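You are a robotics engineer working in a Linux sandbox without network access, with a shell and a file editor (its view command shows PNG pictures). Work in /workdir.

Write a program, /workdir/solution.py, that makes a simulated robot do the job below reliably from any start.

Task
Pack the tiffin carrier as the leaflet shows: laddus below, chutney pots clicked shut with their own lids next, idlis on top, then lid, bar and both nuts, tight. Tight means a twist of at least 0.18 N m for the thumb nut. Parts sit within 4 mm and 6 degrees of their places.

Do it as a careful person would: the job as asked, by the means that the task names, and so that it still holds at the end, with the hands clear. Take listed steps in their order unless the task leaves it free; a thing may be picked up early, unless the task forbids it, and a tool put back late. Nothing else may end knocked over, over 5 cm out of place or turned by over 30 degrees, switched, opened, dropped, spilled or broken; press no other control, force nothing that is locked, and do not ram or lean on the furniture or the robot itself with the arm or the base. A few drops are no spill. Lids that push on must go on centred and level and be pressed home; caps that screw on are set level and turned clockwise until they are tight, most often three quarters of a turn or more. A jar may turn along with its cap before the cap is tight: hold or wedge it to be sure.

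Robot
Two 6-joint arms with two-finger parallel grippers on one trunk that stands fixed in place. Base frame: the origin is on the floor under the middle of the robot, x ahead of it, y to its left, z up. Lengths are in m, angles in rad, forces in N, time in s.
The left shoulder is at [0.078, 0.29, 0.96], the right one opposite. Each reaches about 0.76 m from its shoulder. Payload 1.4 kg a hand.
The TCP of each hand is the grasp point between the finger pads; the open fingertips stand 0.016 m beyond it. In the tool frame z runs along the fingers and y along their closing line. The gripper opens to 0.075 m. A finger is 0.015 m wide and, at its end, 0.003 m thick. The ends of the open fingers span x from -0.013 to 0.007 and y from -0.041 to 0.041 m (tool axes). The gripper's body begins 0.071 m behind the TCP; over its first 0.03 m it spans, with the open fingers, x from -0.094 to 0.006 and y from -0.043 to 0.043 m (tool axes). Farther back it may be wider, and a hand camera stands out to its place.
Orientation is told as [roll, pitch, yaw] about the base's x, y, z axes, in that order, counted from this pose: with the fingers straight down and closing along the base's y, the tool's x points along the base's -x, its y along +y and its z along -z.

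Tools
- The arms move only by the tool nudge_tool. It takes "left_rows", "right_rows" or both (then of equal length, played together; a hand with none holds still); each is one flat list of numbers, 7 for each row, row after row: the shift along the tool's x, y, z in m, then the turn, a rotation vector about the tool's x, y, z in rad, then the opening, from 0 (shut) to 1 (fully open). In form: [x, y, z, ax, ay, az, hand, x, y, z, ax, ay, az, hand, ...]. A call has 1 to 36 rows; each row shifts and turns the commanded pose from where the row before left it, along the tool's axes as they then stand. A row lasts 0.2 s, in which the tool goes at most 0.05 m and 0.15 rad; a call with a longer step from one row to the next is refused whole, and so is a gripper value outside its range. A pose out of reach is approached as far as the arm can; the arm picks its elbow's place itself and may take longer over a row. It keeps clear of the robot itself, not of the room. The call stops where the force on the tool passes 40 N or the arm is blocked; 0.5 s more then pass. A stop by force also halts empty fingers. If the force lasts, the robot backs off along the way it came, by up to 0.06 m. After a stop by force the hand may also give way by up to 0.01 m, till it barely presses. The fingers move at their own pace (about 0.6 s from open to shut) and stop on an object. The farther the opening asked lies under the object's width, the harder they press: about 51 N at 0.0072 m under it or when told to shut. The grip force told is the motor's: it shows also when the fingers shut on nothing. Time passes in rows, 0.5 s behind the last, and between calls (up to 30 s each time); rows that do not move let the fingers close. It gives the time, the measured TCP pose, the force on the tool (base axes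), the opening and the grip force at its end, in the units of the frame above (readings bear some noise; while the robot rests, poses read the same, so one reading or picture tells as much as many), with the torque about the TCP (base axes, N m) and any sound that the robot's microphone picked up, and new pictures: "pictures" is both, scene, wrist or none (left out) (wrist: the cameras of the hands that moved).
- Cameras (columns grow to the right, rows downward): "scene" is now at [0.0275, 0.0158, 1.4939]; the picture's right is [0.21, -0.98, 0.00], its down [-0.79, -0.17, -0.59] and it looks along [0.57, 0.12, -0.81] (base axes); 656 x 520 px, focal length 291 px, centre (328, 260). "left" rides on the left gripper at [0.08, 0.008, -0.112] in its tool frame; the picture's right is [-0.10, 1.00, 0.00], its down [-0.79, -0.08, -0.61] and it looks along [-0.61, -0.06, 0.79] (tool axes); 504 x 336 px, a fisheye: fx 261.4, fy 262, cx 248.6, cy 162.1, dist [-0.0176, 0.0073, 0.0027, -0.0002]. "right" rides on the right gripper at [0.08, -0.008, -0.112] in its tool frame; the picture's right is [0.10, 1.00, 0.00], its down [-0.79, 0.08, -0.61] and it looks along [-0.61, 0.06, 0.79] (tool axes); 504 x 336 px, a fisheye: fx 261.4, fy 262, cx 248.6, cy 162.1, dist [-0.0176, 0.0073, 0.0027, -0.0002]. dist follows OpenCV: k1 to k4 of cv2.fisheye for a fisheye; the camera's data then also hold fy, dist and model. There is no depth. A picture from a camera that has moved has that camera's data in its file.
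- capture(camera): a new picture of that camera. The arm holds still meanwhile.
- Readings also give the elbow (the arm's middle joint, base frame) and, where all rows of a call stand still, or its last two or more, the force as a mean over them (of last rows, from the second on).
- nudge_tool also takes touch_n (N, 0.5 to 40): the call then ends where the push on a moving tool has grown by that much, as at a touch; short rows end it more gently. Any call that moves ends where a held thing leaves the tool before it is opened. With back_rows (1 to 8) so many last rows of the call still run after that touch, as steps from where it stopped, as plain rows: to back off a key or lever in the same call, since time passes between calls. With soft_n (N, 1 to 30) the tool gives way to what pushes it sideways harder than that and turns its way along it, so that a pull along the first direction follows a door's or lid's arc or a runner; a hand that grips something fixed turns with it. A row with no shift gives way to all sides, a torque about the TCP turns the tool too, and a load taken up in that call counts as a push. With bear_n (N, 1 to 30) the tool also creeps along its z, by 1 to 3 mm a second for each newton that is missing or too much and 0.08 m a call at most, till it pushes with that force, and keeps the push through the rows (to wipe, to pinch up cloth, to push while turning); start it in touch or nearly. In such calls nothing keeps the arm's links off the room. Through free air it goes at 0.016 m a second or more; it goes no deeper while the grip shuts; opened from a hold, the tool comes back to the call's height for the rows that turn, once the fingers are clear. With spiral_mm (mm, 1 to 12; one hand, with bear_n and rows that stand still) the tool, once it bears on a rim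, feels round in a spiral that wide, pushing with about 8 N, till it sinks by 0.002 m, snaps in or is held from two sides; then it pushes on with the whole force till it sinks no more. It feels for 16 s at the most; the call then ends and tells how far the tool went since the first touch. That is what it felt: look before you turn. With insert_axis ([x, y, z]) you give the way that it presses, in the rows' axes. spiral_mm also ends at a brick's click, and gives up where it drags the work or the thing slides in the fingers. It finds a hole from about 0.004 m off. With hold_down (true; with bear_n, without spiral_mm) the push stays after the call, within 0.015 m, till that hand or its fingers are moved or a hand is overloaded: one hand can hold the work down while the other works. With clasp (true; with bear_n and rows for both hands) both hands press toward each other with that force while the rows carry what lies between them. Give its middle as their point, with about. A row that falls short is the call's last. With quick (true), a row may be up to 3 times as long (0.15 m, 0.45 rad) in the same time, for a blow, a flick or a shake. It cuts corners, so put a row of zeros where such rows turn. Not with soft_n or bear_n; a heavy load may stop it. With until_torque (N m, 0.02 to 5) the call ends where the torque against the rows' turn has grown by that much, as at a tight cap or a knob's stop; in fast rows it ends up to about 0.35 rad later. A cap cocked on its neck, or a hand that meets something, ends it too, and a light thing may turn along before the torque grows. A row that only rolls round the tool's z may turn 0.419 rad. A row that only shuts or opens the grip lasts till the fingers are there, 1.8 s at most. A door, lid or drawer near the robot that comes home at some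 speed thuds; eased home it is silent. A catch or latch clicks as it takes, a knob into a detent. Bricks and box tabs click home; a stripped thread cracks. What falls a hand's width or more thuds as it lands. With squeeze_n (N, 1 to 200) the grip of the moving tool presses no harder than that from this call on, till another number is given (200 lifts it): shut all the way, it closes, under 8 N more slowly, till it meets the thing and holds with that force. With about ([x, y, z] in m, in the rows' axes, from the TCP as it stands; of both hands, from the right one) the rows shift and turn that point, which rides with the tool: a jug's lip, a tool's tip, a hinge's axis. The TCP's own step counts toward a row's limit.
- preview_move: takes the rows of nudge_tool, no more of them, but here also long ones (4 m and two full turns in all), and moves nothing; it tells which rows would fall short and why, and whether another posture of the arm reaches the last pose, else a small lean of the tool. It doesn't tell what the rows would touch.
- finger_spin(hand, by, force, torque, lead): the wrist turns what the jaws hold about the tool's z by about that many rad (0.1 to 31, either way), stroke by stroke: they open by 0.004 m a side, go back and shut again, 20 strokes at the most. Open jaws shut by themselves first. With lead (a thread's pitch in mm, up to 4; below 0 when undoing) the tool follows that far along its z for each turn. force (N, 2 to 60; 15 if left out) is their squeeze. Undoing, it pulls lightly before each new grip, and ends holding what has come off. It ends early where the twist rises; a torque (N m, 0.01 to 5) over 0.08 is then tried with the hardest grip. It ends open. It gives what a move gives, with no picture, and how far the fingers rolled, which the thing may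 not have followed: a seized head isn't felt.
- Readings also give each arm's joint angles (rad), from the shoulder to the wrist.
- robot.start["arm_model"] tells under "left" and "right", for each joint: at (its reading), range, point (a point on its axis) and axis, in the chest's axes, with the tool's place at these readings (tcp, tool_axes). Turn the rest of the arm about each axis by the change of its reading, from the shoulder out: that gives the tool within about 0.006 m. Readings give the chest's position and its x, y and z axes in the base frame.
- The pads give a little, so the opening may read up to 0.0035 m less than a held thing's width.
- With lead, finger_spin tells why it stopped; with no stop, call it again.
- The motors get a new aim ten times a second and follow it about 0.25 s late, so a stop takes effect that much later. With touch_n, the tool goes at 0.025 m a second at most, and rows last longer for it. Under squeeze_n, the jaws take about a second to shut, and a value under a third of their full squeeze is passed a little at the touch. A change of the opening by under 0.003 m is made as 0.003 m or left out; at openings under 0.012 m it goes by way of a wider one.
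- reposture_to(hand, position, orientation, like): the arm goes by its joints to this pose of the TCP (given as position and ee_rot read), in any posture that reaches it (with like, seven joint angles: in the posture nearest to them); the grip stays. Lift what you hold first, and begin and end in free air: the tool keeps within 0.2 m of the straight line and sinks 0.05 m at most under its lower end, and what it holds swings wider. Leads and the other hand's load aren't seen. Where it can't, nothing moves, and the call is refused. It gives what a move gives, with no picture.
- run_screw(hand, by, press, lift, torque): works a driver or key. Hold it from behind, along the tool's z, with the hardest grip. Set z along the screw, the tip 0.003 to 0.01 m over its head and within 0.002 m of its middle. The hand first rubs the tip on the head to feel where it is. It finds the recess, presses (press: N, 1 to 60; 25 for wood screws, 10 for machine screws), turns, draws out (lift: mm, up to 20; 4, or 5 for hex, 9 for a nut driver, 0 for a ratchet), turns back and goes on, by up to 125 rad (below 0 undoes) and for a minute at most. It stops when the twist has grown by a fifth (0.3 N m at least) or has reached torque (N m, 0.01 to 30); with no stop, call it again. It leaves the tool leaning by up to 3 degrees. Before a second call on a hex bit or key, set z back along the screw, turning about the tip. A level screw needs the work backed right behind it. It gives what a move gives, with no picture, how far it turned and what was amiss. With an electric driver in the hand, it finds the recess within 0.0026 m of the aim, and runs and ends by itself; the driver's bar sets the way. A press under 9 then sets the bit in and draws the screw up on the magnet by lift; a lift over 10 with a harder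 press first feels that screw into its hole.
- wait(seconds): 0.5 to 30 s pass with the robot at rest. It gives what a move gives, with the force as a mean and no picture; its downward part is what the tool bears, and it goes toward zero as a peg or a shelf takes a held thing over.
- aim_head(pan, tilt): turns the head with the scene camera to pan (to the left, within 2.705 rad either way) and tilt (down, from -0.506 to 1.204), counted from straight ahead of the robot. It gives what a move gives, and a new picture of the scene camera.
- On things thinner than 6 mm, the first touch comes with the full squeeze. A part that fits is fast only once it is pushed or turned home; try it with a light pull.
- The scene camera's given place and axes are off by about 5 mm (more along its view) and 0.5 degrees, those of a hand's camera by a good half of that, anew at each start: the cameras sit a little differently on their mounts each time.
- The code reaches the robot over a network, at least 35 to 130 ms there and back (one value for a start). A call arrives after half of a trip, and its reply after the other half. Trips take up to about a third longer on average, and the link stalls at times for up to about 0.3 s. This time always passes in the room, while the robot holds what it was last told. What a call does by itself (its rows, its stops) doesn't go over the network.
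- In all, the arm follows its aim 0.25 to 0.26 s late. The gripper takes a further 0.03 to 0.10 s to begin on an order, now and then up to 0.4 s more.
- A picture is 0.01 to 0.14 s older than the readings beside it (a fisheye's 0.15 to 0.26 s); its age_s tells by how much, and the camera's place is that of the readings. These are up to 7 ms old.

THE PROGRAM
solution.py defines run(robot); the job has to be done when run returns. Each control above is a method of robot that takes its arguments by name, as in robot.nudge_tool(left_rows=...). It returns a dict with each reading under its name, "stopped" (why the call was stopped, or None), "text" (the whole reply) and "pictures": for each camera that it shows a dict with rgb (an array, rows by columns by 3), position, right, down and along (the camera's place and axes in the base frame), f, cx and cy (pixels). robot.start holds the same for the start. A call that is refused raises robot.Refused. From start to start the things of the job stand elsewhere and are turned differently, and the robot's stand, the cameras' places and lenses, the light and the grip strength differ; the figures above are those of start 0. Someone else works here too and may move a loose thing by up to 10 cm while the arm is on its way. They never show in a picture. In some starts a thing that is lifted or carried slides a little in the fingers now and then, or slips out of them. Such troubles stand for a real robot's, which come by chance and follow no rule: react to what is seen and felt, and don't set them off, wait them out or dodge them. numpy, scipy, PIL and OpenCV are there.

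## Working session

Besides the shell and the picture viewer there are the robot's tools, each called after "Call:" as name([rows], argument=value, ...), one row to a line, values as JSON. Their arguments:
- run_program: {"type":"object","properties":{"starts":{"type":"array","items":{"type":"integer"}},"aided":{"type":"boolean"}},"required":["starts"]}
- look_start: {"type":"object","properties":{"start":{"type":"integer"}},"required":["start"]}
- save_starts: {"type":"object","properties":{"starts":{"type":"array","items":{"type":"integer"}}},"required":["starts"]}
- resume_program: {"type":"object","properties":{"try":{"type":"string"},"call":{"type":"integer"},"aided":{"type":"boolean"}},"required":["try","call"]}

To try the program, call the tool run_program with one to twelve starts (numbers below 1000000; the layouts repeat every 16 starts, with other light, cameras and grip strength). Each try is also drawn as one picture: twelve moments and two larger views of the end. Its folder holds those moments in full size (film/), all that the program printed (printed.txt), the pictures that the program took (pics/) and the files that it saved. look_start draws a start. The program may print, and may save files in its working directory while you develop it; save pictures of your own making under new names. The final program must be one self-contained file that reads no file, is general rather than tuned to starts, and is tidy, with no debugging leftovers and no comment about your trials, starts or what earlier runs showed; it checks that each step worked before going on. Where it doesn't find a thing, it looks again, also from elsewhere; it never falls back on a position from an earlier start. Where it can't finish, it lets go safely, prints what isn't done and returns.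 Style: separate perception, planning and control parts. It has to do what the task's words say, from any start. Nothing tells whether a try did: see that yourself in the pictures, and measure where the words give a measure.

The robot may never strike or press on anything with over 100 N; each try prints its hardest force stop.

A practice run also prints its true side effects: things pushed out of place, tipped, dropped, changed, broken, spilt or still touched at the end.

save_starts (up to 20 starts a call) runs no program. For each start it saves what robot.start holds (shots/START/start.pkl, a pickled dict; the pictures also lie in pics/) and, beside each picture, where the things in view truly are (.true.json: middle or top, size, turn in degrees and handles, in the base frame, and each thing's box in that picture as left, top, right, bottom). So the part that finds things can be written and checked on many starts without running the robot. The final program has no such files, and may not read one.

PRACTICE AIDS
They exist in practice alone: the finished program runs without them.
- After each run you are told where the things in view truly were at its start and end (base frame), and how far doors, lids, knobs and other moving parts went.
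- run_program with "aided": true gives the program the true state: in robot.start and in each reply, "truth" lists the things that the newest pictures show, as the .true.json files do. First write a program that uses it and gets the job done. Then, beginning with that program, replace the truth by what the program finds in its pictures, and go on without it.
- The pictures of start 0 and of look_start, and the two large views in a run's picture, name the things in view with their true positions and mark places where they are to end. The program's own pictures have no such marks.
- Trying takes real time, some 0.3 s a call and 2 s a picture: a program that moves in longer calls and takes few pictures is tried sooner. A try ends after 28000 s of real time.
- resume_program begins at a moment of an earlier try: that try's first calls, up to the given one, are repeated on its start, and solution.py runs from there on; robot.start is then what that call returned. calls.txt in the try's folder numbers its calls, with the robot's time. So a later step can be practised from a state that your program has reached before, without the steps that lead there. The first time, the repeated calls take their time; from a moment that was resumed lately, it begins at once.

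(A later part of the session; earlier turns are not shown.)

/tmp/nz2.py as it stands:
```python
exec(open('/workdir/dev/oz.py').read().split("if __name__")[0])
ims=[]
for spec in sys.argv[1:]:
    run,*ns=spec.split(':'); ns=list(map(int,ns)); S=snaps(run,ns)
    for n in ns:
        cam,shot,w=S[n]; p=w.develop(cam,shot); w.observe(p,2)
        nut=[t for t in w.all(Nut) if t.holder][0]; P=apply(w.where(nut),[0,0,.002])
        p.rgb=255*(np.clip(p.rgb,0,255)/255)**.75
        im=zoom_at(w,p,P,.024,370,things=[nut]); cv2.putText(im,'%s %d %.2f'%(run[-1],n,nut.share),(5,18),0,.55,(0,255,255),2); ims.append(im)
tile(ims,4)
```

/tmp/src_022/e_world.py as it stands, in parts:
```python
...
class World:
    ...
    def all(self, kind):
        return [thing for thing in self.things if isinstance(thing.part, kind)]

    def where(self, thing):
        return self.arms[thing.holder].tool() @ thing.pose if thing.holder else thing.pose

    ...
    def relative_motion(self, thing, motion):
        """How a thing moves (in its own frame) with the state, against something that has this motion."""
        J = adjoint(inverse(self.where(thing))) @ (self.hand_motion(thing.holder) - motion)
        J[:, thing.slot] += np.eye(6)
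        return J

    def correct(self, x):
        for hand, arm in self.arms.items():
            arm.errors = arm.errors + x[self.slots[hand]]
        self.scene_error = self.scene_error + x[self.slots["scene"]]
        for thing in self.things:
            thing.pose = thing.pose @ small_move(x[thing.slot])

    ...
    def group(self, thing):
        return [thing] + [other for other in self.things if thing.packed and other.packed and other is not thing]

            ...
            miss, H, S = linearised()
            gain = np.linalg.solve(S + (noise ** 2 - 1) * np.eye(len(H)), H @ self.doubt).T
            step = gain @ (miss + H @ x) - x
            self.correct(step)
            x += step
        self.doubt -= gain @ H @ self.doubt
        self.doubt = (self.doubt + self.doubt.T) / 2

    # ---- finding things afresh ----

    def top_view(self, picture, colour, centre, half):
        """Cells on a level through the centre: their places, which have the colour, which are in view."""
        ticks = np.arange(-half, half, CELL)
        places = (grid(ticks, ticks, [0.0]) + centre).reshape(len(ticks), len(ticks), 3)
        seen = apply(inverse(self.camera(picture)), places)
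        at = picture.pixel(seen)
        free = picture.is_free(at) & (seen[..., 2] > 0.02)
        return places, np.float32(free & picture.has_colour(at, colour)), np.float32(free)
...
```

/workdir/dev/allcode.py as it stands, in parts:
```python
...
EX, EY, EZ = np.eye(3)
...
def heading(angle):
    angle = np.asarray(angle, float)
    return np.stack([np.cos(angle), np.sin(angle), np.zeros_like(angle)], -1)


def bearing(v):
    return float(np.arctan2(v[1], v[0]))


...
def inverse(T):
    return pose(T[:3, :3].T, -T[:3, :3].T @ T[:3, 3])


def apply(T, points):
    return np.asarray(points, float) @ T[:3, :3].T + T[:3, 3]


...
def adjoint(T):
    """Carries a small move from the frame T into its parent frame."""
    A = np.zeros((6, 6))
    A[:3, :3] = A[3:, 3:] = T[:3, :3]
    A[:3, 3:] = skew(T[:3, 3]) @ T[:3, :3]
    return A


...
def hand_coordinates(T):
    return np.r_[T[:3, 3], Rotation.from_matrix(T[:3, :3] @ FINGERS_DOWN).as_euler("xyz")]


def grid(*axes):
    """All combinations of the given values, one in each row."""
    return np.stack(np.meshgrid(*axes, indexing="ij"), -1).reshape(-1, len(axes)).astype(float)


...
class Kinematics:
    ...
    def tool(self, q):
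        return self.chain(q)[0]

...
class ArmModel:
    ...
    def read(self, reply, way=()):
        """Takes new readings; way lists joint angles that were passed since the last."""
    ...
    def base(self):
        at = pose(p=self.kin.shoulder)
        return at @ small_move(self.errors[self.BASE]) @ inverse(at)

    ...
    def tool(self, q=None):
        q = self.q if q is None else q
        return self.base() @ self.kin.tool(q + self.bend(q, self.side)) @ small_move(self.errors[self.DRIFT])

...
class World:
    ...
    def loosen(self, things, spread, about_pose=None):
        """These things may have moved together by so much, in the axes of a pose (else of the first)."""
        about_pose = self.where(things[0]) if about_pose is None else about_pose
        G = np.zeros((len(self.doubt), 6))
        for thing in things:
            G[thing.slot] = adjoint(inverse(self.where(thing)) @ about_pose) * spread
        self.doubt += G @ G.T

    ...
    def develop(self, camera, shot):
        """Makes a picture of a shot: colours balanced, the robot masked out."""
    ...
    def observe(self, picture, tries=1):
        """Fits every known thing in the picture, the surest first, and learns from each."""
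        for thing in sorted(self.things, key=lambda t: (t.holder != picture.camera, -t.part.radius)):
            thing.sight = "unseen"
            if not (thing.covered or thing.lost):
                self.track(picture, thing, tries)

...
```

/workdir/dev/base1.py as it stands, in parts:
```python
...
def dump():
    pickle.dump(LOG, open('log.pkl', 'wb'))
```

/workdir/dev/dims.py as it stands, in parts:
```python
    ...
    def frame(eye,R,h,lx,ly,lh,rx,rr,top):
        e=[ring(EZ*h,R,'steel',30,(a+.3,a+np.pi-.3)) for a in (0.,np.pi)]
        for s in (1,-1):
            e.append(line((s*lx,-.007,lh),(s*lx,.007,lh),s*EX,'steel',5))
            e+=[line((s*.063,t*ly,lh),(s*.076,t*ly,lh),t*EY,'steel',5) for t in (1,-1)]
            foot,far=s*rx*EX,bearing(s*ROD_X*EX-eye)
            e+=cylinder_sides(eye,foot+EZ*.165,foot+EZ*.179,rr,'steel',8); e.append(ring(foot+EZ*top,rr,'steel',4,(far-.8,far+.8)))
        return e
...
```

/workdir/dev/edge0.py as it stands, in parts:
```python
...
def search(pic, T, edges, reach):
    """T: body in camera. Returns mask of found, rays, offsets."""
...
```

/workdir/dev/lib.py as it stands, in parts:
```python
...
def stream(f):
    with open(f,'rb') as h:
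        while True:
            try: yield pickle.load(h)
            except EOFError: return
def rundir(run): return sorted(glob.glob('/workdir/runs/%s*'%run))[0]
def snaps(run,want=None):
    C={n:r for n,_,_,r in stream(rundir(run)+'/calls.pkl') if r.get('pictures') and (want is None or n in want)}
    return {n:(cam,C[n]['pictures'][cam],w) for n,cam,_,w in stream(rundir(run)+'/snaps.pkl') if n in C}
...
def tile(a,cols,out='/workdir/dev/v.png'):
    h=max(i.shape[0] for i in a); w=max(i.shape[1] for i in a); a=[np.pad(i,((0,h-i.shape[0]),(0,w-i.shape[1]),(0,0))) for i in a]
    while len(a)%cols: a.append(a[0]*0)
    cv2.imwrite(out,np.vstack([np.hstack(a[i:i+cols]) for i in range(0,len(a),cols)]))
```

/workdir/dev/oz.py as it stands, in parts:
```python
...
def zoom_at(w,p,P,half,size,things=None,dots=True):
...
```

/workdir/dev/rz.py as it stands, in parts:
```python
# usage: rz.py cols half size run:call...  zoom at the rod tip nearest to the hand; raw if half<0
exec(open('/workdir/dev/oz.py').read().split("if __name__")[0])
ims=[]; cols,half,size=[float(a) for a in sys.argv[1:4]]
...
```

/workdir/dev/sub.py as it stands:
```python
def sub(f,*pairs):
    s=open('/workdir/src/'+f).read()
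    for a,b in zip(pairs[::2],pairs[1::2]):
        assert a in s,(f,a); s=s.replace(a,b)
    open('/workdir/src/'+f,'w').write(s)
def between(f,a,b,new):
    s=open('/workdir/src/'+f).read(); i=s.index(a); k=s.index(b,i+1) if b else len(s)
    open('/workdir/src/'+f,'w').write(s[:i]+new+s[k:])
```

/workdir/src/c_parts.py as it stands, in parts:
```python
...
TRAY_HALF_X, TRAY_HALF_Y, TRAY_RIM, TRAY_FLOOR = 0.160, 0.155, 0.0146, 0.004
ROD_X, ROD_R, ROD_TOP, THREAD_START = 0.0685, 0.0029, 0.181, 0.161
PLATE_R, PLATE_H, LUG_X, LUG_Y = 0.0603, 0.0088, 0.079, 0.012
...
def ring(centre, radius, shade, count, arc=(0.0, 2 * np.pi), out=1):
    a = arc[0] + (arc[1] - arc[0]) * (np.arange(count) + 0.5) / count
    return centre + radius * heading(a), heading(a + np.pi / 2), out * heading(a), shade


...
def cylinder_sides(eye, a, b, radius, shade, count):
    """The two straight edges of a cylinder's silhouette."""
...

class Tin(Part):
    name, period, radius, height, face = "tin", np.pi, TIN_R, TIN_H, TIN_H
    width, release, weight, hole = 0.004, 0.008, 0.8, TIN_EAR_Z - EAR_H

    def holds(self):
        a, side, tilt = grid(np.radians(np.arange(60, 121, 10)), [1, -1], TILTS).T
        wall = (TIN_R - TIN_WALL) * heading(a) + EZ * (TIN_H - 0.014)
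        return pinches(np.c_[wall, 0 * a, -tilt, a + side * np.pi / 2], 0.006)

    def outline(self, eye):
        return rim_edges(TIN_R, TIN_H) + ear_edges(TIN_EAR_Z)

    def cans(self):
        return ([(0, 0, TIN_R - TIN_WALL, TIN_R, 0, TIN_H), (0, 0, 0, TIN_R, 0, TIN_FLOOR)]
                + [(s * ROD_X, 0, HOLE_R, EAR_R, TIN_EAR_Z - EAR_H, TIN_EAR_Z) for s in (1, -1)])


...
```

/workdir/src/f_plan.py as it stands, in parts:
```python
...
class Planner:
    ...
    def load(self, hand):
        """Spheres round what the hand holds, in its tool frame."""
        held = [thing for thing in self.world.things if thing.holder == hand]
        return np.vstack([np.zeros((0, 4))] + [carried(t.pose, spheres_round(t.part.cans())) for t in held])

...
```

View /workdir/dev/v.png

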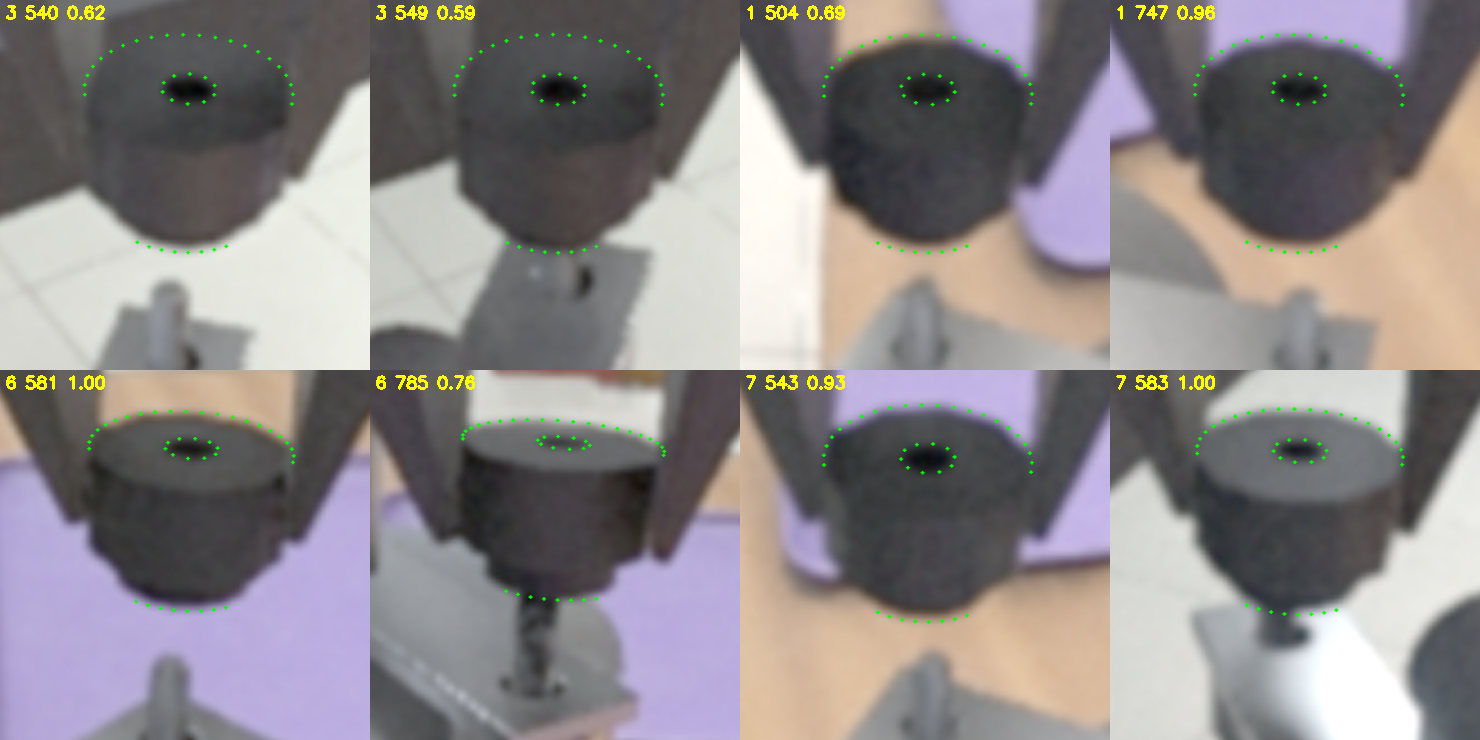

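```bash
cd /workdir && python3 - <<'EOF'
import sys; sys.path.insert(0,'/workdir/dev')
from sub import *
sub('c_parts.py', '''class Tin(Part):
    name, period, radius, height, face = "tin"''', '''class StackedFrame(Frame):
    """The frame under the full stack, where the tips of its rods are all that counts."""

    def outline(self, eye):
        edges = []
        for tip in grid([-ROD_X, ROD_X], [0], [ROD_TOP]):
            edges.append(ring(tip, TIP_R, "shiny", 8, bearing(tip - eye) + np.array([-1.4, 1.4])))
            edges += cylinder_sides(eye, tip - 0.008 * EZ, tip - 0.001 * EZ, ROD_R, "shiny", 6)
        return edges


class Tin(Part):
    name, period, radius, height, face = "tin"''', 'ROD_X, ROD_R, ROD_TOP, THREAD_START = 0.0685, 0.0029, 0.181, 0.161', 'ROD_X, ROD_R, TIP_R, ROD_TOP, THREAD_START = 0.0685, 0.0029, 0.0027, 0.181, 0.161')
sub('e_world.py', '''    # ---- finding things afresh ----
''', '''    def rest_on(self, thing, base, height, noise=0.0002):
        """Learns from a touch that a thing is this high over the origin of another."""
        J = self.relative_motion(thing, np.zeros((6, len(self.doubt))))
        J[:, base.slot] -= adjoint(inverse(self.where(thing)) @ base.pose)
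        gain = self.doubt @ J[2] / (J[2] @ self.doubt @ J[2] + noise ** 2)
        self.correct(gain * (height - (inverse(base.pose) @ self.where(thing))[2, 3]))
        self.doubt -= np.outer(gain, J[2] @ self.doubt)

    # ---- finding things afresh ----
''')
EOF
./build.sh dev steps
cat > dev/nutplay.py <<'EOF'
# replays the nut entries of earlier runs with the present estimator
exec(open('/workdir/dev/lib.py').read())
import re
def episodes(run):
    lines = open(rundir(run) + '/log.txt').read().split('\n'); on = False; dips = []
    for i, l in enumerate(lines):
        if 'STEP 22' in l: on = True
        if 'STEP 24' in l: on = False
        m = re.match(r'\[(\d+)\]\s+settle (\w+).*-> \[(.*)\]', l)
        if on and m and 'move' in lines[i + 1] and 'look' in lines[i + 2] and re.search(r'w 2[45]', lines[i + 1]):
            z = float(re.search(r'\[[^\]]* (\d+)\.\] err', lines[i + 1]).group(1))
            if 925 < z < 948: dips.append(int(m.group(1)) + 2)
    if not dips: return []
    keep = {}
    for n, cam, _, w in stream(rundir(run) + '/snaps.pkl'):
        if cam == 'right' and n <= max(dips):
            nut = [t for t in w.all(Nut) if t.holder]
            if nut and w.where(nut[0])[2, 3] > .9: keep[n] = w
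            else: keep[n] = None
    shots = {n: r['pictures']['right'] for n, _, _, r in stream(rundir(run) + '/calls.pkl') if keep.get(n)}
    eps, cur = [], []
    for n in sorted(keep):
        if keep[n] is None:
            if cur: eps.append(cur)
            cur = []
        else: cur.append((n, shots[n], keep[n], n in dips))
    if cur: eps.append(cur)
    return [e for e in eps if any(x[3] for x in e)]
if __name__ == '__main__':
    out = {}
    for run in sys.argv[1:]: out[run] = episodes(run); print(run, [len(e) for e in out[run]])
    for run, eps in out.items():
        for k, e in enumerate(eps):
            w0 = e[0][2]
            pickle.dump((run, w0, [(n, s, {h: (a.q, a.side, a.opening) for h, a in w.arms.items()}, d) for n, s, w, d in e]), open('/tmp/ep_%s_%d.pkl' % (run, k), 'wb'))
EOF
for r in 022_start2 022_start3 022_start5 022_start7 022_start8 023_start0 023_start1 023_start4 023_start6 023_start7 023_start9; do python3 dev/nutplay.py $r; done; ls -la /tmp/ep_* | wc -l
```

```text
022_start2 [3, 3]
022_start3 [7, 3]
022_start5 [3, 13]
022_start7 [42, 36, 24]
022_start8 [5, 34]
023_start0 [21, 21]
023_start1 [40, 48]
023_start4 [18, 13]
023_start6 [19, 52, 11]
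023_start7 [43, 13]
023_start9 [52, 5]
24
```

```bash
cd /workdir && cat > dev/nutplay2.py <<'EOF'
exec(open('/workdir/dev/lib.py').read())
import copy
def play(f, rods, touch, verbose=False):
    run, w, seq = pickle.load(open(f, 'rb')); frame = w.all(Frame)[0]; nut = [t for t in w.all(Nut) if t.holder][0]; out = []
    if rods: frame.part = StackedFrame(); w.loosen([frame], np.array([.0006, .0006, .0004, 0, 0, .006]))
    def off():
        N = w.where(nut)[:3, 3]; rod = min(apply(frame.pose, [[ROD_X, 0, ROD_TOP], [-ROD_X, 0, ROD_TOP]]), key=lambda p: np.linalg.norm((p - N)[:2])); c = hand_coordinates(w.arms['right'].tool()); d = (N - rod) * 1e3
        return np.array([d @ heading(c[5]), d @ heading(c[5] + np.pi / 2), d[2]])
    for n, shot, arms, dip in seq:
        for h, a in w.arms.items(): a.q, a.side, a.opening = arms[h]
        pre = off(); p = w.develop('right', shot); w.observe(p, 2); post = off()
        if dip and touch and post[2] > -3.5: w.rest_on(nut, frame, ROD_TOP)
        if dip: out.append((n, pre, off()))
        if verbose: print(n, 'D' if dip else ' ', pre, post, off(), ' '.join('%s %s %.2f' % (t, t.sight, t.share) for t in w.things if t.sight != 'unseen' and (t.packed or t.holder)))
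    return out
if __name__ == '__main__':
  if len(sys.argv) > 1: play('/tmp/ep_%s.pkl' % sys.argv[1], 1, 1, True)
  else:
    for f in sorted(glob.glob('/tmp/ep_*')):
        res = [play(f, *k) for k in ((0, 0), (0, 1), (1, 0), (1, 1))]
        if res[0][-1][2][2] > -4: continue
        print(f[8:-4], 'n %2d' % len(res[0]), ' | '.join('%5.1f %5.1f %5.1f' % tuple(r[-1][1]) for r in res), ' near misses', [sum(np.hypot(*x[2][:2]) < .6 for x in r[:-1]) for r in res])
EOF
time python3 dev/nutplay2.py
```

```text
022_start2_0 n  1   0.3   0.6  -7.9 |   0.3   0.6  -7.9 |   1.6   0.1  -7.2 |   1.6   0.1  -7.2  near misses [0, 0, 0, 0]
022_start2_1 n  1   0.2   0.6  -7.0 |   0.2   0.6  -7.0 |   0.6   0.4  -6.7 |   0.6   0.4  -6.7  near misses [0, 0, 0, 0]
022_start3_0 n  3   1.7  -0.5  -8.0 |   1.3  -0.5  -7.5 |   2.0   0.1  -7.9 |   1.6   0.1  -7.4  near misses [np.int64(1), np.int64(2), np.int64(0), np.int64(0)]
022_start3_1 n  1   0.6  -1.0  -8.0 |   0.6  -1.0  -8.0 |   0.4  -0.1  -8.0 |   0.4  -0.1  -8.0  near misses [0, 0, 0, 0]
022_start5_0 n  1   0.1   0.1  -4.7 |   0.1   0.1  -4.7 |   0.4   0.5  -4.5 |   0.4   0.5  -4.5  near misses [0, 0, 0, 0]
022_start5_1 n  6   1.3  -0.6  -8.4 |   0.7  -0.6  -7.7 |   1.3  -0.6  -8.4 |   1.2  -0.6  -7.6  near misses [np.int64(2), np.int64(2), np.int64(2), np.int64(2)]
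022_start7_1 n 17   4.0   0.6 -10.1 |   2.4   0.5  -8.6 |   4.3   1.0 -10.0 |   3.1   0.9  -8.5  near misses [np.int64(2), np.int64(0), np.int64(1), np.int64(0)]
022_start7_2 n 13   5.2   0.3  -7.1 |   8.0   0.8  -8.6 |   5.4  -0.7  -7.4 |   9.2   3.5  -8.8  near misses [np.int64(1), np.int64(1), np.int64(1), np.int64(1)]
022_start8_0 n  2   1.1  -0.7  -8.1 |   0.4  -0.7  -7.1 |   1.6   0.1  -7.9 |   1.0   0.1  -6.9  near misses [np.int64(1), np.int64(1), np.int64(0), np.int64(0)]
022_start8_1 n 16  -0.7  -1.2  -8.5 |  -2.2   0.3  -6.9 |  -0.7  -1.2  -8.5 |  -0.9  -0.1  -6.7  near misses [np.int64(1), np.int64(1), np.int64(1), np.int64(1)]
023_start0_0 n  5  -0.3   1.6  -7.4 |  -0.4   1.5  -8.3 |   0.2   1.5  -7.4 |   1.5   1.6  -8.2  near misses [np.int64(0), np.int64(0), np.int64(0), np.int64(0)]
023_start1_0 n 14   3.1  -1.0  -8.1 |   3.0  -1.0  -8.2 |   3.1  -0.4  -7.7 |   3.4  -0.4  -8.1  near misses [np.int64(2), np.int64(1), np.int64(1), np.int64(2)]
023_start1_1 n 18  -1.3   1.8  -7.2 |  -1.1   1.8  -7.3 |   0.2   0.2  -7.2 |   0.0  -0.0  -7.3  near misses [np.int64(2), np.int64(2), np.int64(0), np.int64(0)]
023_start4_0 n  2   1.2  -0.8  -6.6 |   1.1  -0.8  -6.4 |   1.6  -0.5  -5.4 |   2.0  -0.4  -6.1  near misses [np.int64(1), np.int64(1), np.int64(1), np.int64(0)]
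023_start4_1 n  1  -6.6  -4.5  -6.3 |  -6.6  -4.5  -6.3 |  -6.6   0.7  -6.9 |  -6.6   0.7  -6.9  near misses [0, 0, 0, 0]
023_start6_0 n  3  -0.1  -1.5  -7.6 |   0.9  -1.4  -8.2 |  -0.3  -1.7  -6.5 |   1.5  -1.6  -8.0  near misses [np.int64(0), np.int64(0), np.int64(0), np.int64(0)]
023_start6_2 n  6  -2.0  -0.9  -8.0 |  -1.7  -0.9  -8.4 |  -2.0  -0.9  -8.0 |  -2.1  -0.9  -8.5  near misses [np.int64(1), np.int64(1), np.int64(1), np.int64(1)]
023_start7_0 n 14   3.5  -0.6  -8.6 |   3.4  -0.7  -8.4 |   3.3  -0.7  -8.3 |   3.5  -0.6  -8.3  near misses [np.int64(0), np.int64(0), np.int64(0), np.int64(0)]
023_start7_1 n  1   0.4  -5.3  -7.7 |   0.4  -5.3  -7.7 |   1.0  -5.5  -7.6 |   1.0  -5.5  -7.6  near misses [0, 0, 0, 0]
023_start9_1 n  2   1.1   1.1  -8.6 |   3.3   1.1 -11.4 |   1.7   0.9  -8.0 |   4.6   0.9 -11.4  near misses [np.int64(0), np.int64(0), np.int64(0), np.int64(0)]
real	3m50.146s
user	7m35.600s
sys	0m1.289s
```

```bash
cd /workdir && export OMP_NUM_THREADS=1 OPENBLAS_NUM_THREADS=1; python3 dev/nutplay2.py 023_start7_0 | cut -c1-170 > /tmp/a.txt & python3 dev/nutplay2.py 022_start3_0 | cut -c1-170 > /tmp/b.txt; wait; cat /tmp/a.txt /tmp/b.txt
```

```text
536   [-0.89 -0.66 14.41] [-0.42 -1.43 13.89] [-0.42 -1.43 13.89] frame seen 1.00 bar seen 0.70 nut seen 1.00
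538   [-55.12  43.74  56.07] [-54.99  43.37  56.53] [-54.99  43.37  56.53] frame seen 1.00 bar seen 0.79 nut seen 0.66 lid seen 0.70
540   [-0.55 -1.62 16.18] [-1.42 -1.46 15.11] [-1.42 -1.46 15.11] frame seen 1.00 bar seen 0.69 nut seen 1.00
543   [-0.17  1.09 15.82] [ 0.81  2.07 17.02] [ 0.81  2.07 17.02] frame seen 0.81 bar seen 0.89 nut seen 0.93
545   [-0.03 -1.04 15.7 ] [-0.13 -1.74 15.18] [-0.13 -1.74 15.18] frame seen 1.00 bar seen 0.71 nut seen 1.00
547   [ 1.43 -1.67  3.89] [ 1.82 -1.61  4.23] [ 1.82 -1.61  4.23] bar seen 0.71 nut seen 1.00
550   [ 3.28 -0.04 -8.66] [ 3.21 -0.19 -8.33] [ 3.21 -0.19 -8.33] bar seen 0.62 nut seen 0.83
554   [2.27 1.34 3.3 ] [2.03 1.2  3.04] [2.03 1.2  3.04] bar seen 0.78 nut seen 1.00
556   [ 6.04 -1.97 -9.35] [ 6.35 -1.93 -9.23] [ 6.35 -1.93 -9.23] bar missed 0.00 nut seen 0.52
560   [-1.43  2.3   6.87] [-1.62  2.51  6.51] [-1.62  2.51  6.51] nut seen 0.66
565   [ 1.01 -1.16 -1.73] [ 0.87 -1.26 -1.78] [ 0.87 -1.26 -1.78] bar missed 0.31 nut seen 0.79
569   [-1.27 -0.62  4.35] [-1.27 -0.36  4.25] [-1.27 -0.36  4.25] bar missed 0.21 nut seen 0.83
574   [ 5.09 -3.55 -2.63] [ 5.03 -3.68 -2.6 ] [ 5.03 -3.68 -2.6 ] bar missed 0.27 nut seen 0.79
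578   [1.77 0.63 4.14] [1.7  0.7  4.09] [1.7  0.7  4.09] bar missed 0.16 nut seen 0.86
583 D [ 2.53 -0.11 -0.45] [ 2.4  -0.39 -0.24] [ 2.32 -0.37 -0.04] bar missed 0.00 nut seen 0.86
586   [ 2.32 -0.64  5.43] [ 2.39 -0.38  5.42] [ 2.39 -0.38  5.42] bar missed 0.00 nut seen 0.86
591 D [ 1.78 -0.57  0.  ] [ 1.79 -0.57  0.05] [ 1.81 -0.57  0.02] bar missed 0.00 nut seen 0.93
594   [ 2.61 -0.63  2.67] [ 2.41 -0.73  2.59] [ 2.41 -0.73  2.59] bar missed 0.00 nut seen 0.93
600 D [ 3.1  -1.91 -0.03] [ 3.11 -1.97  0.06] [ 3.12 -1.97  0.03] bar missed 0.00 nut seen 0.97
603   [3.9  0.08 4.24] [3.81 0.27 4.05] [3.81 0.27 4.05] bar missed 0.00 nut seen 0.97
605 D [ 3.88  0.42 -0.05] [3.93 0.41 0.08] [3.94 0.41 0.03] bar missed 0.00 nut seen 0.93
608   [ 1.59 -1.18  2.81] [ 1.51 -1.14  2.76] [ 1.51 -1.14  2.76] bar missed 0.00 nut seen 0.97
611 D [0.99 2.16 0.06] [0.93 2.1  0.08] [0.94 2.1  0.03] bar missed 0.00 nut seen 0.97
614   [ 0.38 -2.3   4.89] [ 0.29 -2.27  4.84] [ 0.29 -2.27  4.84] bar missed 0.00 nut seen 0.97
624 D [-0.16 -1.55 -0.12] [-0.11 -1.52 -0.03] [-0.12 -1.52 -0.01] bar missed 0.00 nut seen 1.00
627   [5.72 0.18 5.27] [5.84 0.44 5.27] [5.84 0.44 5.27] bar missed 0.00 nut seen 0.93
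633 D [ 4.94 -1.29 -0.04] [ 4.77 -1.56 -0.01] [ 4.77 -1.56 -0.  ] bar missed 0.00 nut seen 1.00
636   [3.14 4.13 3.3 ] [2.95 4.17 3.09] [2.95 4.17 3.09] bar missed 0.00 nut seen 0.93
639 D [1.94 2.77 0.04] [1.98 2.78 0.13] [2.   2.78 0.04] bar missed 0.00 nut seen 1.00
642   [-3.46  1.13  3.51] [-3.53  1.1   3.46] [-3.53  1.1   3.46] nut seen 0.97
648 D [-1.13  0.42 -0.17] [-1.11  0.41 -0.08] [-1.12  0.41 -0.03] bar missed 0.00 nut seen 0.97
651   [ 0.67 -4.24  3.12] [ 0.68 -4.09  3.06] [ 0.68 -4.09  3.06] bar missed 0.00 nut seen 1.00
653 D [ 0.87 -3.63 -0.15] [ 0.89 -3.67 -0.05] [ 0.89 -3.67 -0.02] bar missed 0.00 nut seen 1.00
657   [ 1.16  0.02 16.61] [ 0.77  0.07 16.17] [ 0.77  0.07 16.17] frame seen 0.70 bar missed 0.00 nut seen 0.62
659   [-67.62 -60.26  45.83] [-41.91  68.55  46.5 ] [-41.91  68.55  46.5 ] frame missed 0.25 bar seen 0.81 nut seen 0.66 pot tin seen 0.69 lid seen 0.55
661   [-52.67  79.88 109.67] [-53.04  80.5  109.62] [-53.04  80.5  109.62] frame seen 0.95 bar seen 0.87 nut seen 0.93 pot tin seen 0.88 lid seen 0.70
663   [ 0.38  0.61 14.94] [ 1.06  0.47 14.67] [ 1.06  0.47 14.67] frame seen 1.00 bar seen 0.76 nut seen 0.66
665 D [0.93 0.72 2.36] [0.82 0.47 2.1 ] [2.04 0.44 0.52] bar seen 0.74 nut seen 0.66 lid seen 1.00
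672 D [ 2.64 -0.21 -2.12] [ 2.89 -0.39 -1.7 ] [ 2.35 -0.38 -0.78] bar seen 0.64 nut seen 0.67 lid seen 0.88
675   [ 2.51 -0.7   4.55] [ 2.61 -0.6   4.62] [ 2.61 -0.6   4.62] bar seen 0.69 nut seen 0.66 lid seen 1.00
681 D [ 2.89 -0.04 -1.63] [ 3.03 -0.08 -1.43] [ 2.59 -0.08 -0.65] bar seen 0.77 nut seen 0.63 lid seen 1.00
684   [ 1.78 -2.15  3.65] [ 1.45 -2.11  3.26] [ 1.45 -2.11  3.26] bar seen 0.72 nut seen 0.66 lid seen 0.96
687 D [ 3.53 -0.62 -8.34] [ 3.61 -0.57 -8.23] [ 3.61 -0.57 -8.23] bar missed 0.00 nut seen 0.56 lid seen 1.00
540   [-1.06 -0.9  18.59] [-1.12 -1.37 18.62] [-1.12 -1.37 18.62] frame seen 0.88 bar seen 0.77 nut seen 0.62 lid seen 0.96
543   [0.59 1.06 3.68] [0.76 1.47 3.49] [0.76 1.47 3.49] bar seen 0.81 nut seen 0.59 lid seen 1.00
549 D [ 0.69  1.13 -0.69] [ 0.91  0.87 -0.5 ] [ 0.6   0.84 -0.07] bar seen 0.82 nut seen 0.59 lid seen 0.97
552   [-0.11  0.68  6.41] [0.03 0.85 6.42] [0.03 0.85 6.42] bar seen 0.81 nut seen 0.62 lid seen 1.00
555 D [0.01 0.92 0.06] [0.42 0.78 0.17] [0.48 0.79 0.06] bar seen 0.83 nut seen 0.62 lid seen 1.00
558   [ 1.41 -0.26  6.1 ] [ 1.04 -0.01  5.88] [ 1.04 -0.01  5.88] bar seen 0.81 nut seen 0.62 lid seen 1.00
562 D [ 1.64  0.09 -7.44] [ 1.66 -0.16 -7.48] [ 1.66 -0.16 -7.48] nut missed 0.28 lid seen 1.00
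```

```bash
cd /workdir && cat > dev/nutview.py <<'EOF'
exec(open('/workdir/dev/oz.py').read().split("if __name__")[0])
ims=[]
for spec in sys.argv[1:]:
    name,*ns=spec.split(':'); ns=list(map(int,ns))
    run, w, seq = pickle.load(open('/tmp/ep_%s.pkl'%name, 'rb')); frame = w.all(Frame)[0]; nut = [t for t in w.all(Nut) if t.holder][0]
    frame.part = StackedFrame(); w.loosen([frame], np.array([.0006, .0006, .0004, 0, 0, .006]))
    for n, shot, arms, dip in seq:
        if n>max(ns): break
        for h, a in w.arms.items(): a.q, a.side, a.opening = arms[h]
        p = w.develop('right', shot); w.observe(p, 2)
        if n in ns:
            P=apply(w.where(nut),[0,0,-.008]); p.rgb=255*(np.clip(p.rgb,0,255)/255)**1.1
            im=zoom_at(w,p,P,.030,490); cv2.putText(im,'%s %d'%(name,n),(5,18),0,.55,(0,255,255),2); ims.append(im)
tile(ims,3)
EOF
python3 dev/nutview.py 023_start7_0:663:681:687 022_start3_0:540:555:562
```

```text
(no output)
```

View /workdir/dev/v.png

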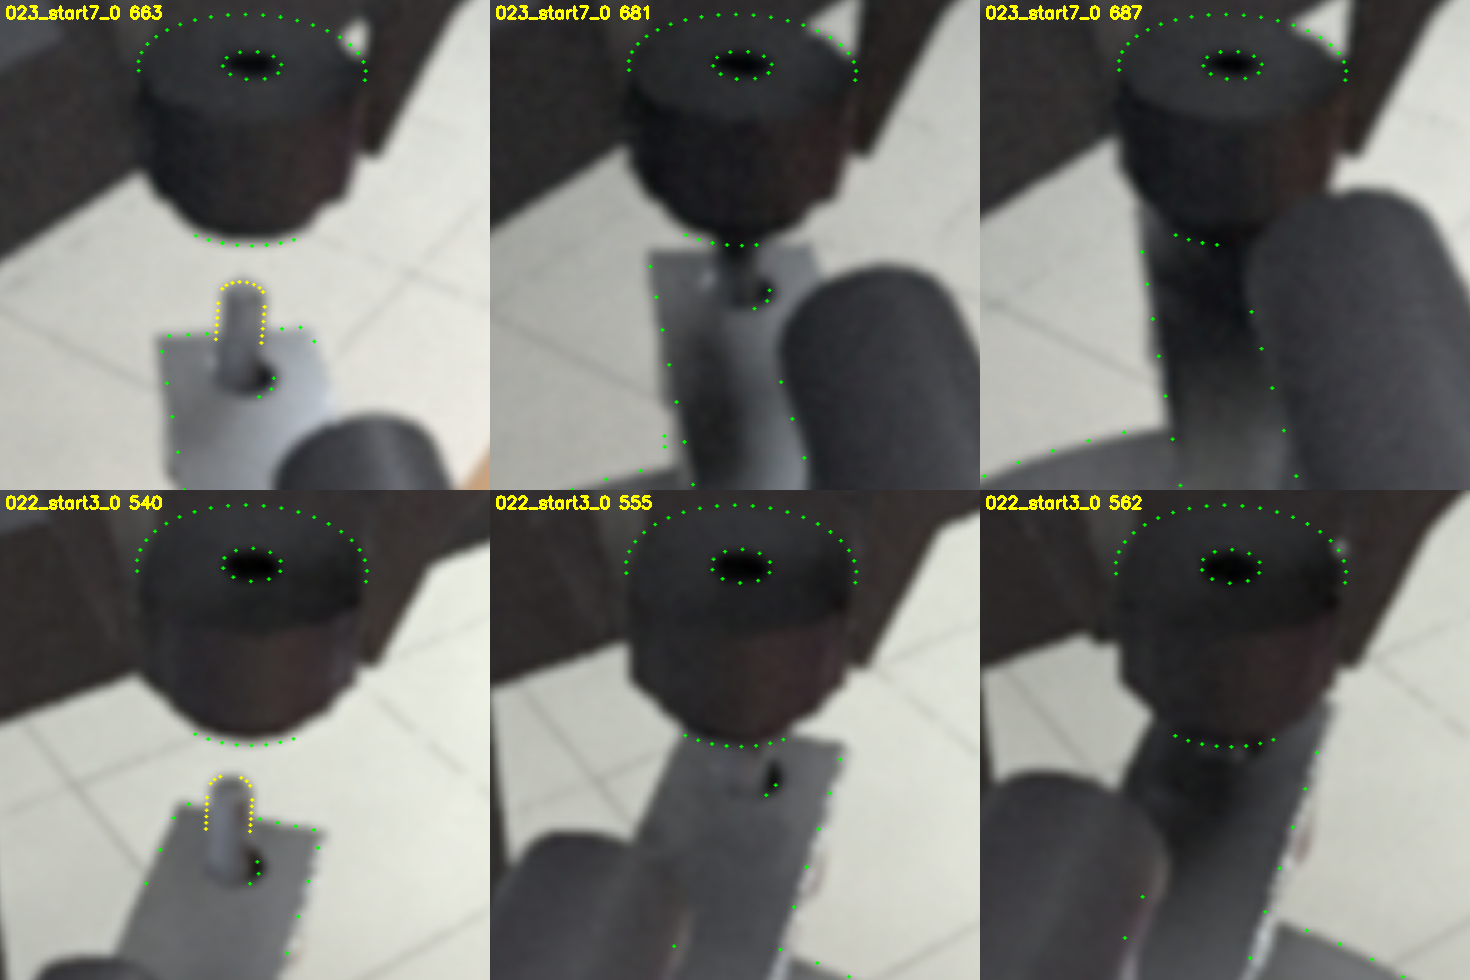

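```bash
cd /workdir && python3 - <<'EOF'
import json,glob
seen=set()
for f in sorted(glob.glob('shots/*/pics/*scene*.true.json'))[:3]:
    d=json.load(open(f)); d=d if isinstance(d,list) else d.get('things',d)
    for x in d:
        if any(k in x['name'] for k in('nut','frame','bar')): print(x)
EOF
python3 - <<'EOF'
import sys; sys.path.insert(0,'/workdir/dev')
exec(open('/workdir/dev/lib.py').read())
k=0
for n,name,kw,r in stream(rundir('023_start7')+'/calls.pkl'):
    t=[x for x in r.get('truth') or [] if 'nut' in x['name'] or 'frame' in x['name'] or 'bar' in x['name']]
    if len(t)>2 and n>900 and k<2: print(n,t); k+=1
EOF
```

```text
{'name': 'tiffin frame', 'centre': [0.545, 0.167, 0.831], 'size': [0.158, 0.12, 0.181], 'yaw': -90.0, 'tilt': 0, 'foot_top_z': [0.74, 0.921], 'box': [292, 225, 342, 276]}
{'name': 'carrying bar', 'centre': [0.65, -0.11, 0.772], 'size': [0.159, 0.022, 0.055], 'yaw': -95.0, 'tilt': 0, 'foot_top_z': [0.744, 0.799]}
{'name': 'tiffin frame', 'centre': [0.384, 0.082, 0.831], 'size': [0.158, 0.12, 0.181], 'yaw': -9.0, 'tilt': 0, 'foot_top_z': [0.74, 0.921], 'box': [320, 212, 364, 296]}
{'name': 'carrying bar', 'centre': [0.493, -0.122, 0.772], 'size': [0.159, 0.022, 0.055], 'yaw': -89.0, 'tilt': 0, 'foot_top_z': [0.744, 0.799], 'box': [394, 243, 426, 257]}
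{'name': 'tiffin frame', 'centre': [0.431, 0.106, 0.831], 'size': [0.158, 0.12, 0.181], 'yaw': -62.0, 'tilt': 0, 'foot_top_z': [0.74, 0.921], 'box': [288, 260, 337, 316]}
{'name': 'carrying bar', 'centre': [0.557, -0.148, 0.772], 'size': [0.159, 0.022, 0.055], 'yaw': -86.0, 'tilt': 0, 'foot_top_z': [0.744, 0.799], 'box': [368, 265, 414, 279]}
1102 [{'name': 'tiffin frame', 'centre': [0.356, 0.025, 0.831], 'size': [0.158, 0.12, 0.181], 'yaw': -50.0, 'tilt': 0, 'foot_top_z': [0.74, 0.921]}, {'name': 'carrying bar', 'centre': [0.356, 0.025, 0.919], 'size': [0.159, 0.022, 0.055], 'yaw': -51.0, 'tilt': 0, 'foot_top_z': [0.891, 0.946]}, {'name': 'thumb nut', 'centre': [0.4, -0.029, 0.916], 'size': [0.026, 0.026, 0.018], 'yaw': -77.0, 'tilt': 0, 'foot_top_z': [0.907, 0.925]}, {'name': 'thumb nut', 'centre': [0.312, 0.078, 0.916], 'size': [0.026, 0.026, 0.018], 'yaw': -35.0, 'tilt': 0, 'foot_top_z': [0.907, 0.925]}]
```

```bash
cd /workdir && python3 /tmp/nz2.py 023_start6:747:749:785 023_start0:996:998:1037 023_start4:531:686 && python3 - <<'EOF'
import cv2
im=cv2.imread('/workdir/dev/v.png'); print(im.shape)
EOF
```

```text
(740, 1480, 3)
```

View /workdir/dev/v.png

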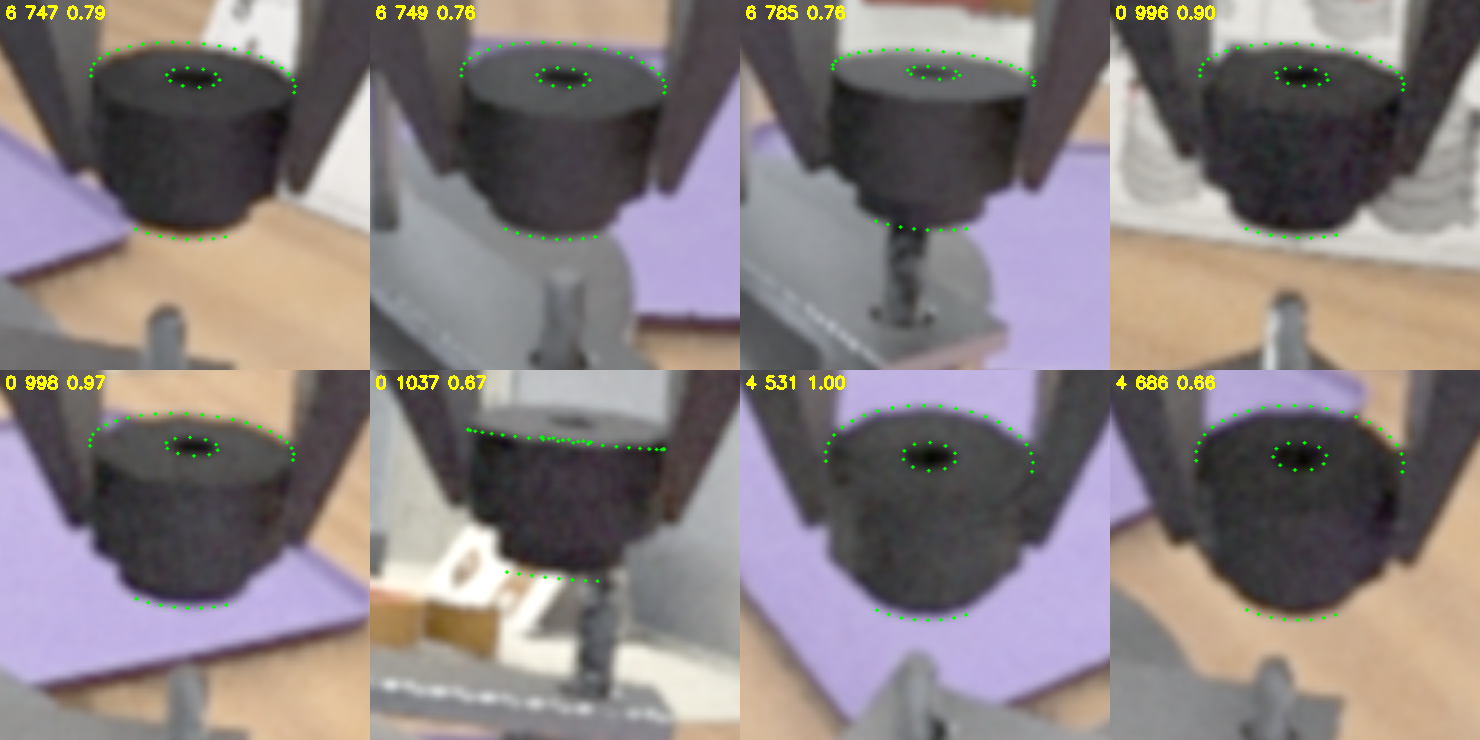

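```bash
cd /workdir && python3 - <<'EOF'
import sys; sys.path.insert(0,'/workdir/dev')
exec(open('/workdir/dev/lib.py').read())
import collections
S=collections.defaultdict(collections.Counter)
for run in ('023_start7','023_start4'):
  for n,name,kw,r in stream(rundir(run)+'/calls.pkl'):
    for x in r.get('truth') or []:
        if not x['tilt']: S[x['name']][(tuple(x['size']),tuple(x['foot_top_z']))]+=1
for k,v in S.items(): print(k,[(a[0],a[1],c) for a,c in v.most_common(4) if c>8])
EOF
cat dev/rings.py | head -40
```

```text
tiffin frame [((0.158, 0.12, 0.181), (0.74, 0.921), 1771), ((0.158, 0.12, 0.181), (0.74, 0.922), 300)]
divided tin [((0.155, 0.117, 0.048), (0.749, 0.797), 1878), ((0.155, 0.117, 0.048), (0.839, 0.887), 1353), ((0.155, 0.117, 0.048), (0.744, 0.792), 867), ((0.155, 0.117, 0.048), (0.839, 0.888), 13)]
pot tin [((0.155, 0.117, 0.048), (0.794, 0.842), 1644), ((0.155, 0.117, 0.048), (0.744, 0.792), 393), ((0.155, 0.117, 0.048), (0.794, 0.843), 11)]
tiffin lid [((0.155, 0.116, 0.019), (0.884, 0.903), 1059), ((0.155, 0.116, 0.019), (0.744, 0.763), 936), ((0.155, 0.116, 0.019), (0.884, 0.904), 54)]
laddu [((0.035, 0.035, 0.035), (0.746, 0.781), 1166), ((0.035, 0.035, 0.035), (0.755, 0.79), 470)]
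idli [((0.038, 0.038, 0.023), (0.845, 0.868), 4989), ((0.038, 0.038, 0.023), (0.744, 0.767), 3267), ((0.038, 0.038, 0.023), (0.845, 0.869), 10)]
chutney pot [((0.043, 0.043, 0.027), (0.8, 0.827), 3146), ((0.043, 0.043, 0.027), (0.744, 0.771), 974)]
carrying bar [((0.159, 0.022, 0.055), (0.744, 0.799), 1006), ((0.159, 0.022, 0.055), (0.891, 0.946), 728), ((0.159, 0.022, 0.055), (0.891, 0.947), 310)]
thumb nut []
purple parts tray []
# fits x, y and each ring's z, r for things at rest, from all close views
exec(open('/workdir/dev/lib.py').read())
from scipy.optimize import least_squares
import collections
def gather(run,kinds):
    S=snaps(run); data=collections.defaultdict(list); moved=set()
    for n,(cam,shot,w) in S.items():
        if cam!='right' or n<30: continue
        p=w.develop(cam,shot); ts=[t for t in w.things if isinstance(t.part,kinds) and not t.covered]
        for t in ts: t.covered=True
        w.observe(p,1); C=w.camera(p)
        for t in ts:
            if t.holder or t.packed: moved.add(t.slot.start)
            if t.slot.start in moved or np.linalg.norm(t.pose[:3,3]-C[:3,3])>.28: continue
            sh=w.shown(p,t.part,t.pose,[t])
            if sh.sum()<20: continue
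            s=Sighting(p,t.part,inverse(C)@t.pose,np.diag(np.array([.003,.003,.002,.01,.01,0])**2),sh)
            if s.share<.6: continue
            T=s.pose; E=t.part.outline(inverse(T)[:3,3]); gi=np.concatenate([np.full(len(e[0]),i) for i,e in enumerate(E)])[sh]
            X,D,O,rows=(a[sh] for a in joined(E)); at,ta,no=p.project_edges(apply(T,X),D@T[:3,:3].T,O@T[:3,:3].T); off=p.seek_edges(at,ta,no,rows,2.5)
            ok=p.is_free(at)&~np.isnan(off); ray=p.ray(at[ok]+off[ok,None]*no[ok])@C[:3,:3].T
            data[(t.part.name,t.slot.start)].append((C[:3,3],ray,gi[ok],t.pose[:3,3],[(e[0][0,2],np.hypot(*e[0][0,:2])) for e in E]))
    return data
def fit(D):
    P0=D[-1][3]; x0=np.r_[0,0,np.ravel(D[0][4])]*1e3
    def f(x):
        out=[]
        for o,ray,gi,_,_ in D:
            z,r=x[2+2*gi],x[3+2*gi]; o=(o-P0)*1e3; t=(z-o[2])/ray[:,2]; h=o[:2]+t[:,None]*ray[:,:2]-x[:2]; n=unit(h); d=np.linalg.norm(h,axis=1)-r
            k=np.abs(ray[:,2])/np.sqrt(ray[:,2]**2+(n*ray[:,:2]).sum(1)**2); out.append(d*k*262/t)
        return np.concatenate(out+[(x-x0)*.05])
    s=least_squares(f,x0,loss='cauchy',f_scale=.5); return s.x,np.median(np.abs(s.fun))
if __name__=='__main__':
  for run in sys.argv[2:]:
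    for k,D in gather(run,eval(sys.argv[1])).items():
        x,m=fit(D); print(run,'%-14s'%k[0],len(D),'xy',x[:2].round(1),'z,r',x[2:].round(1),'%.2f'%m)
```

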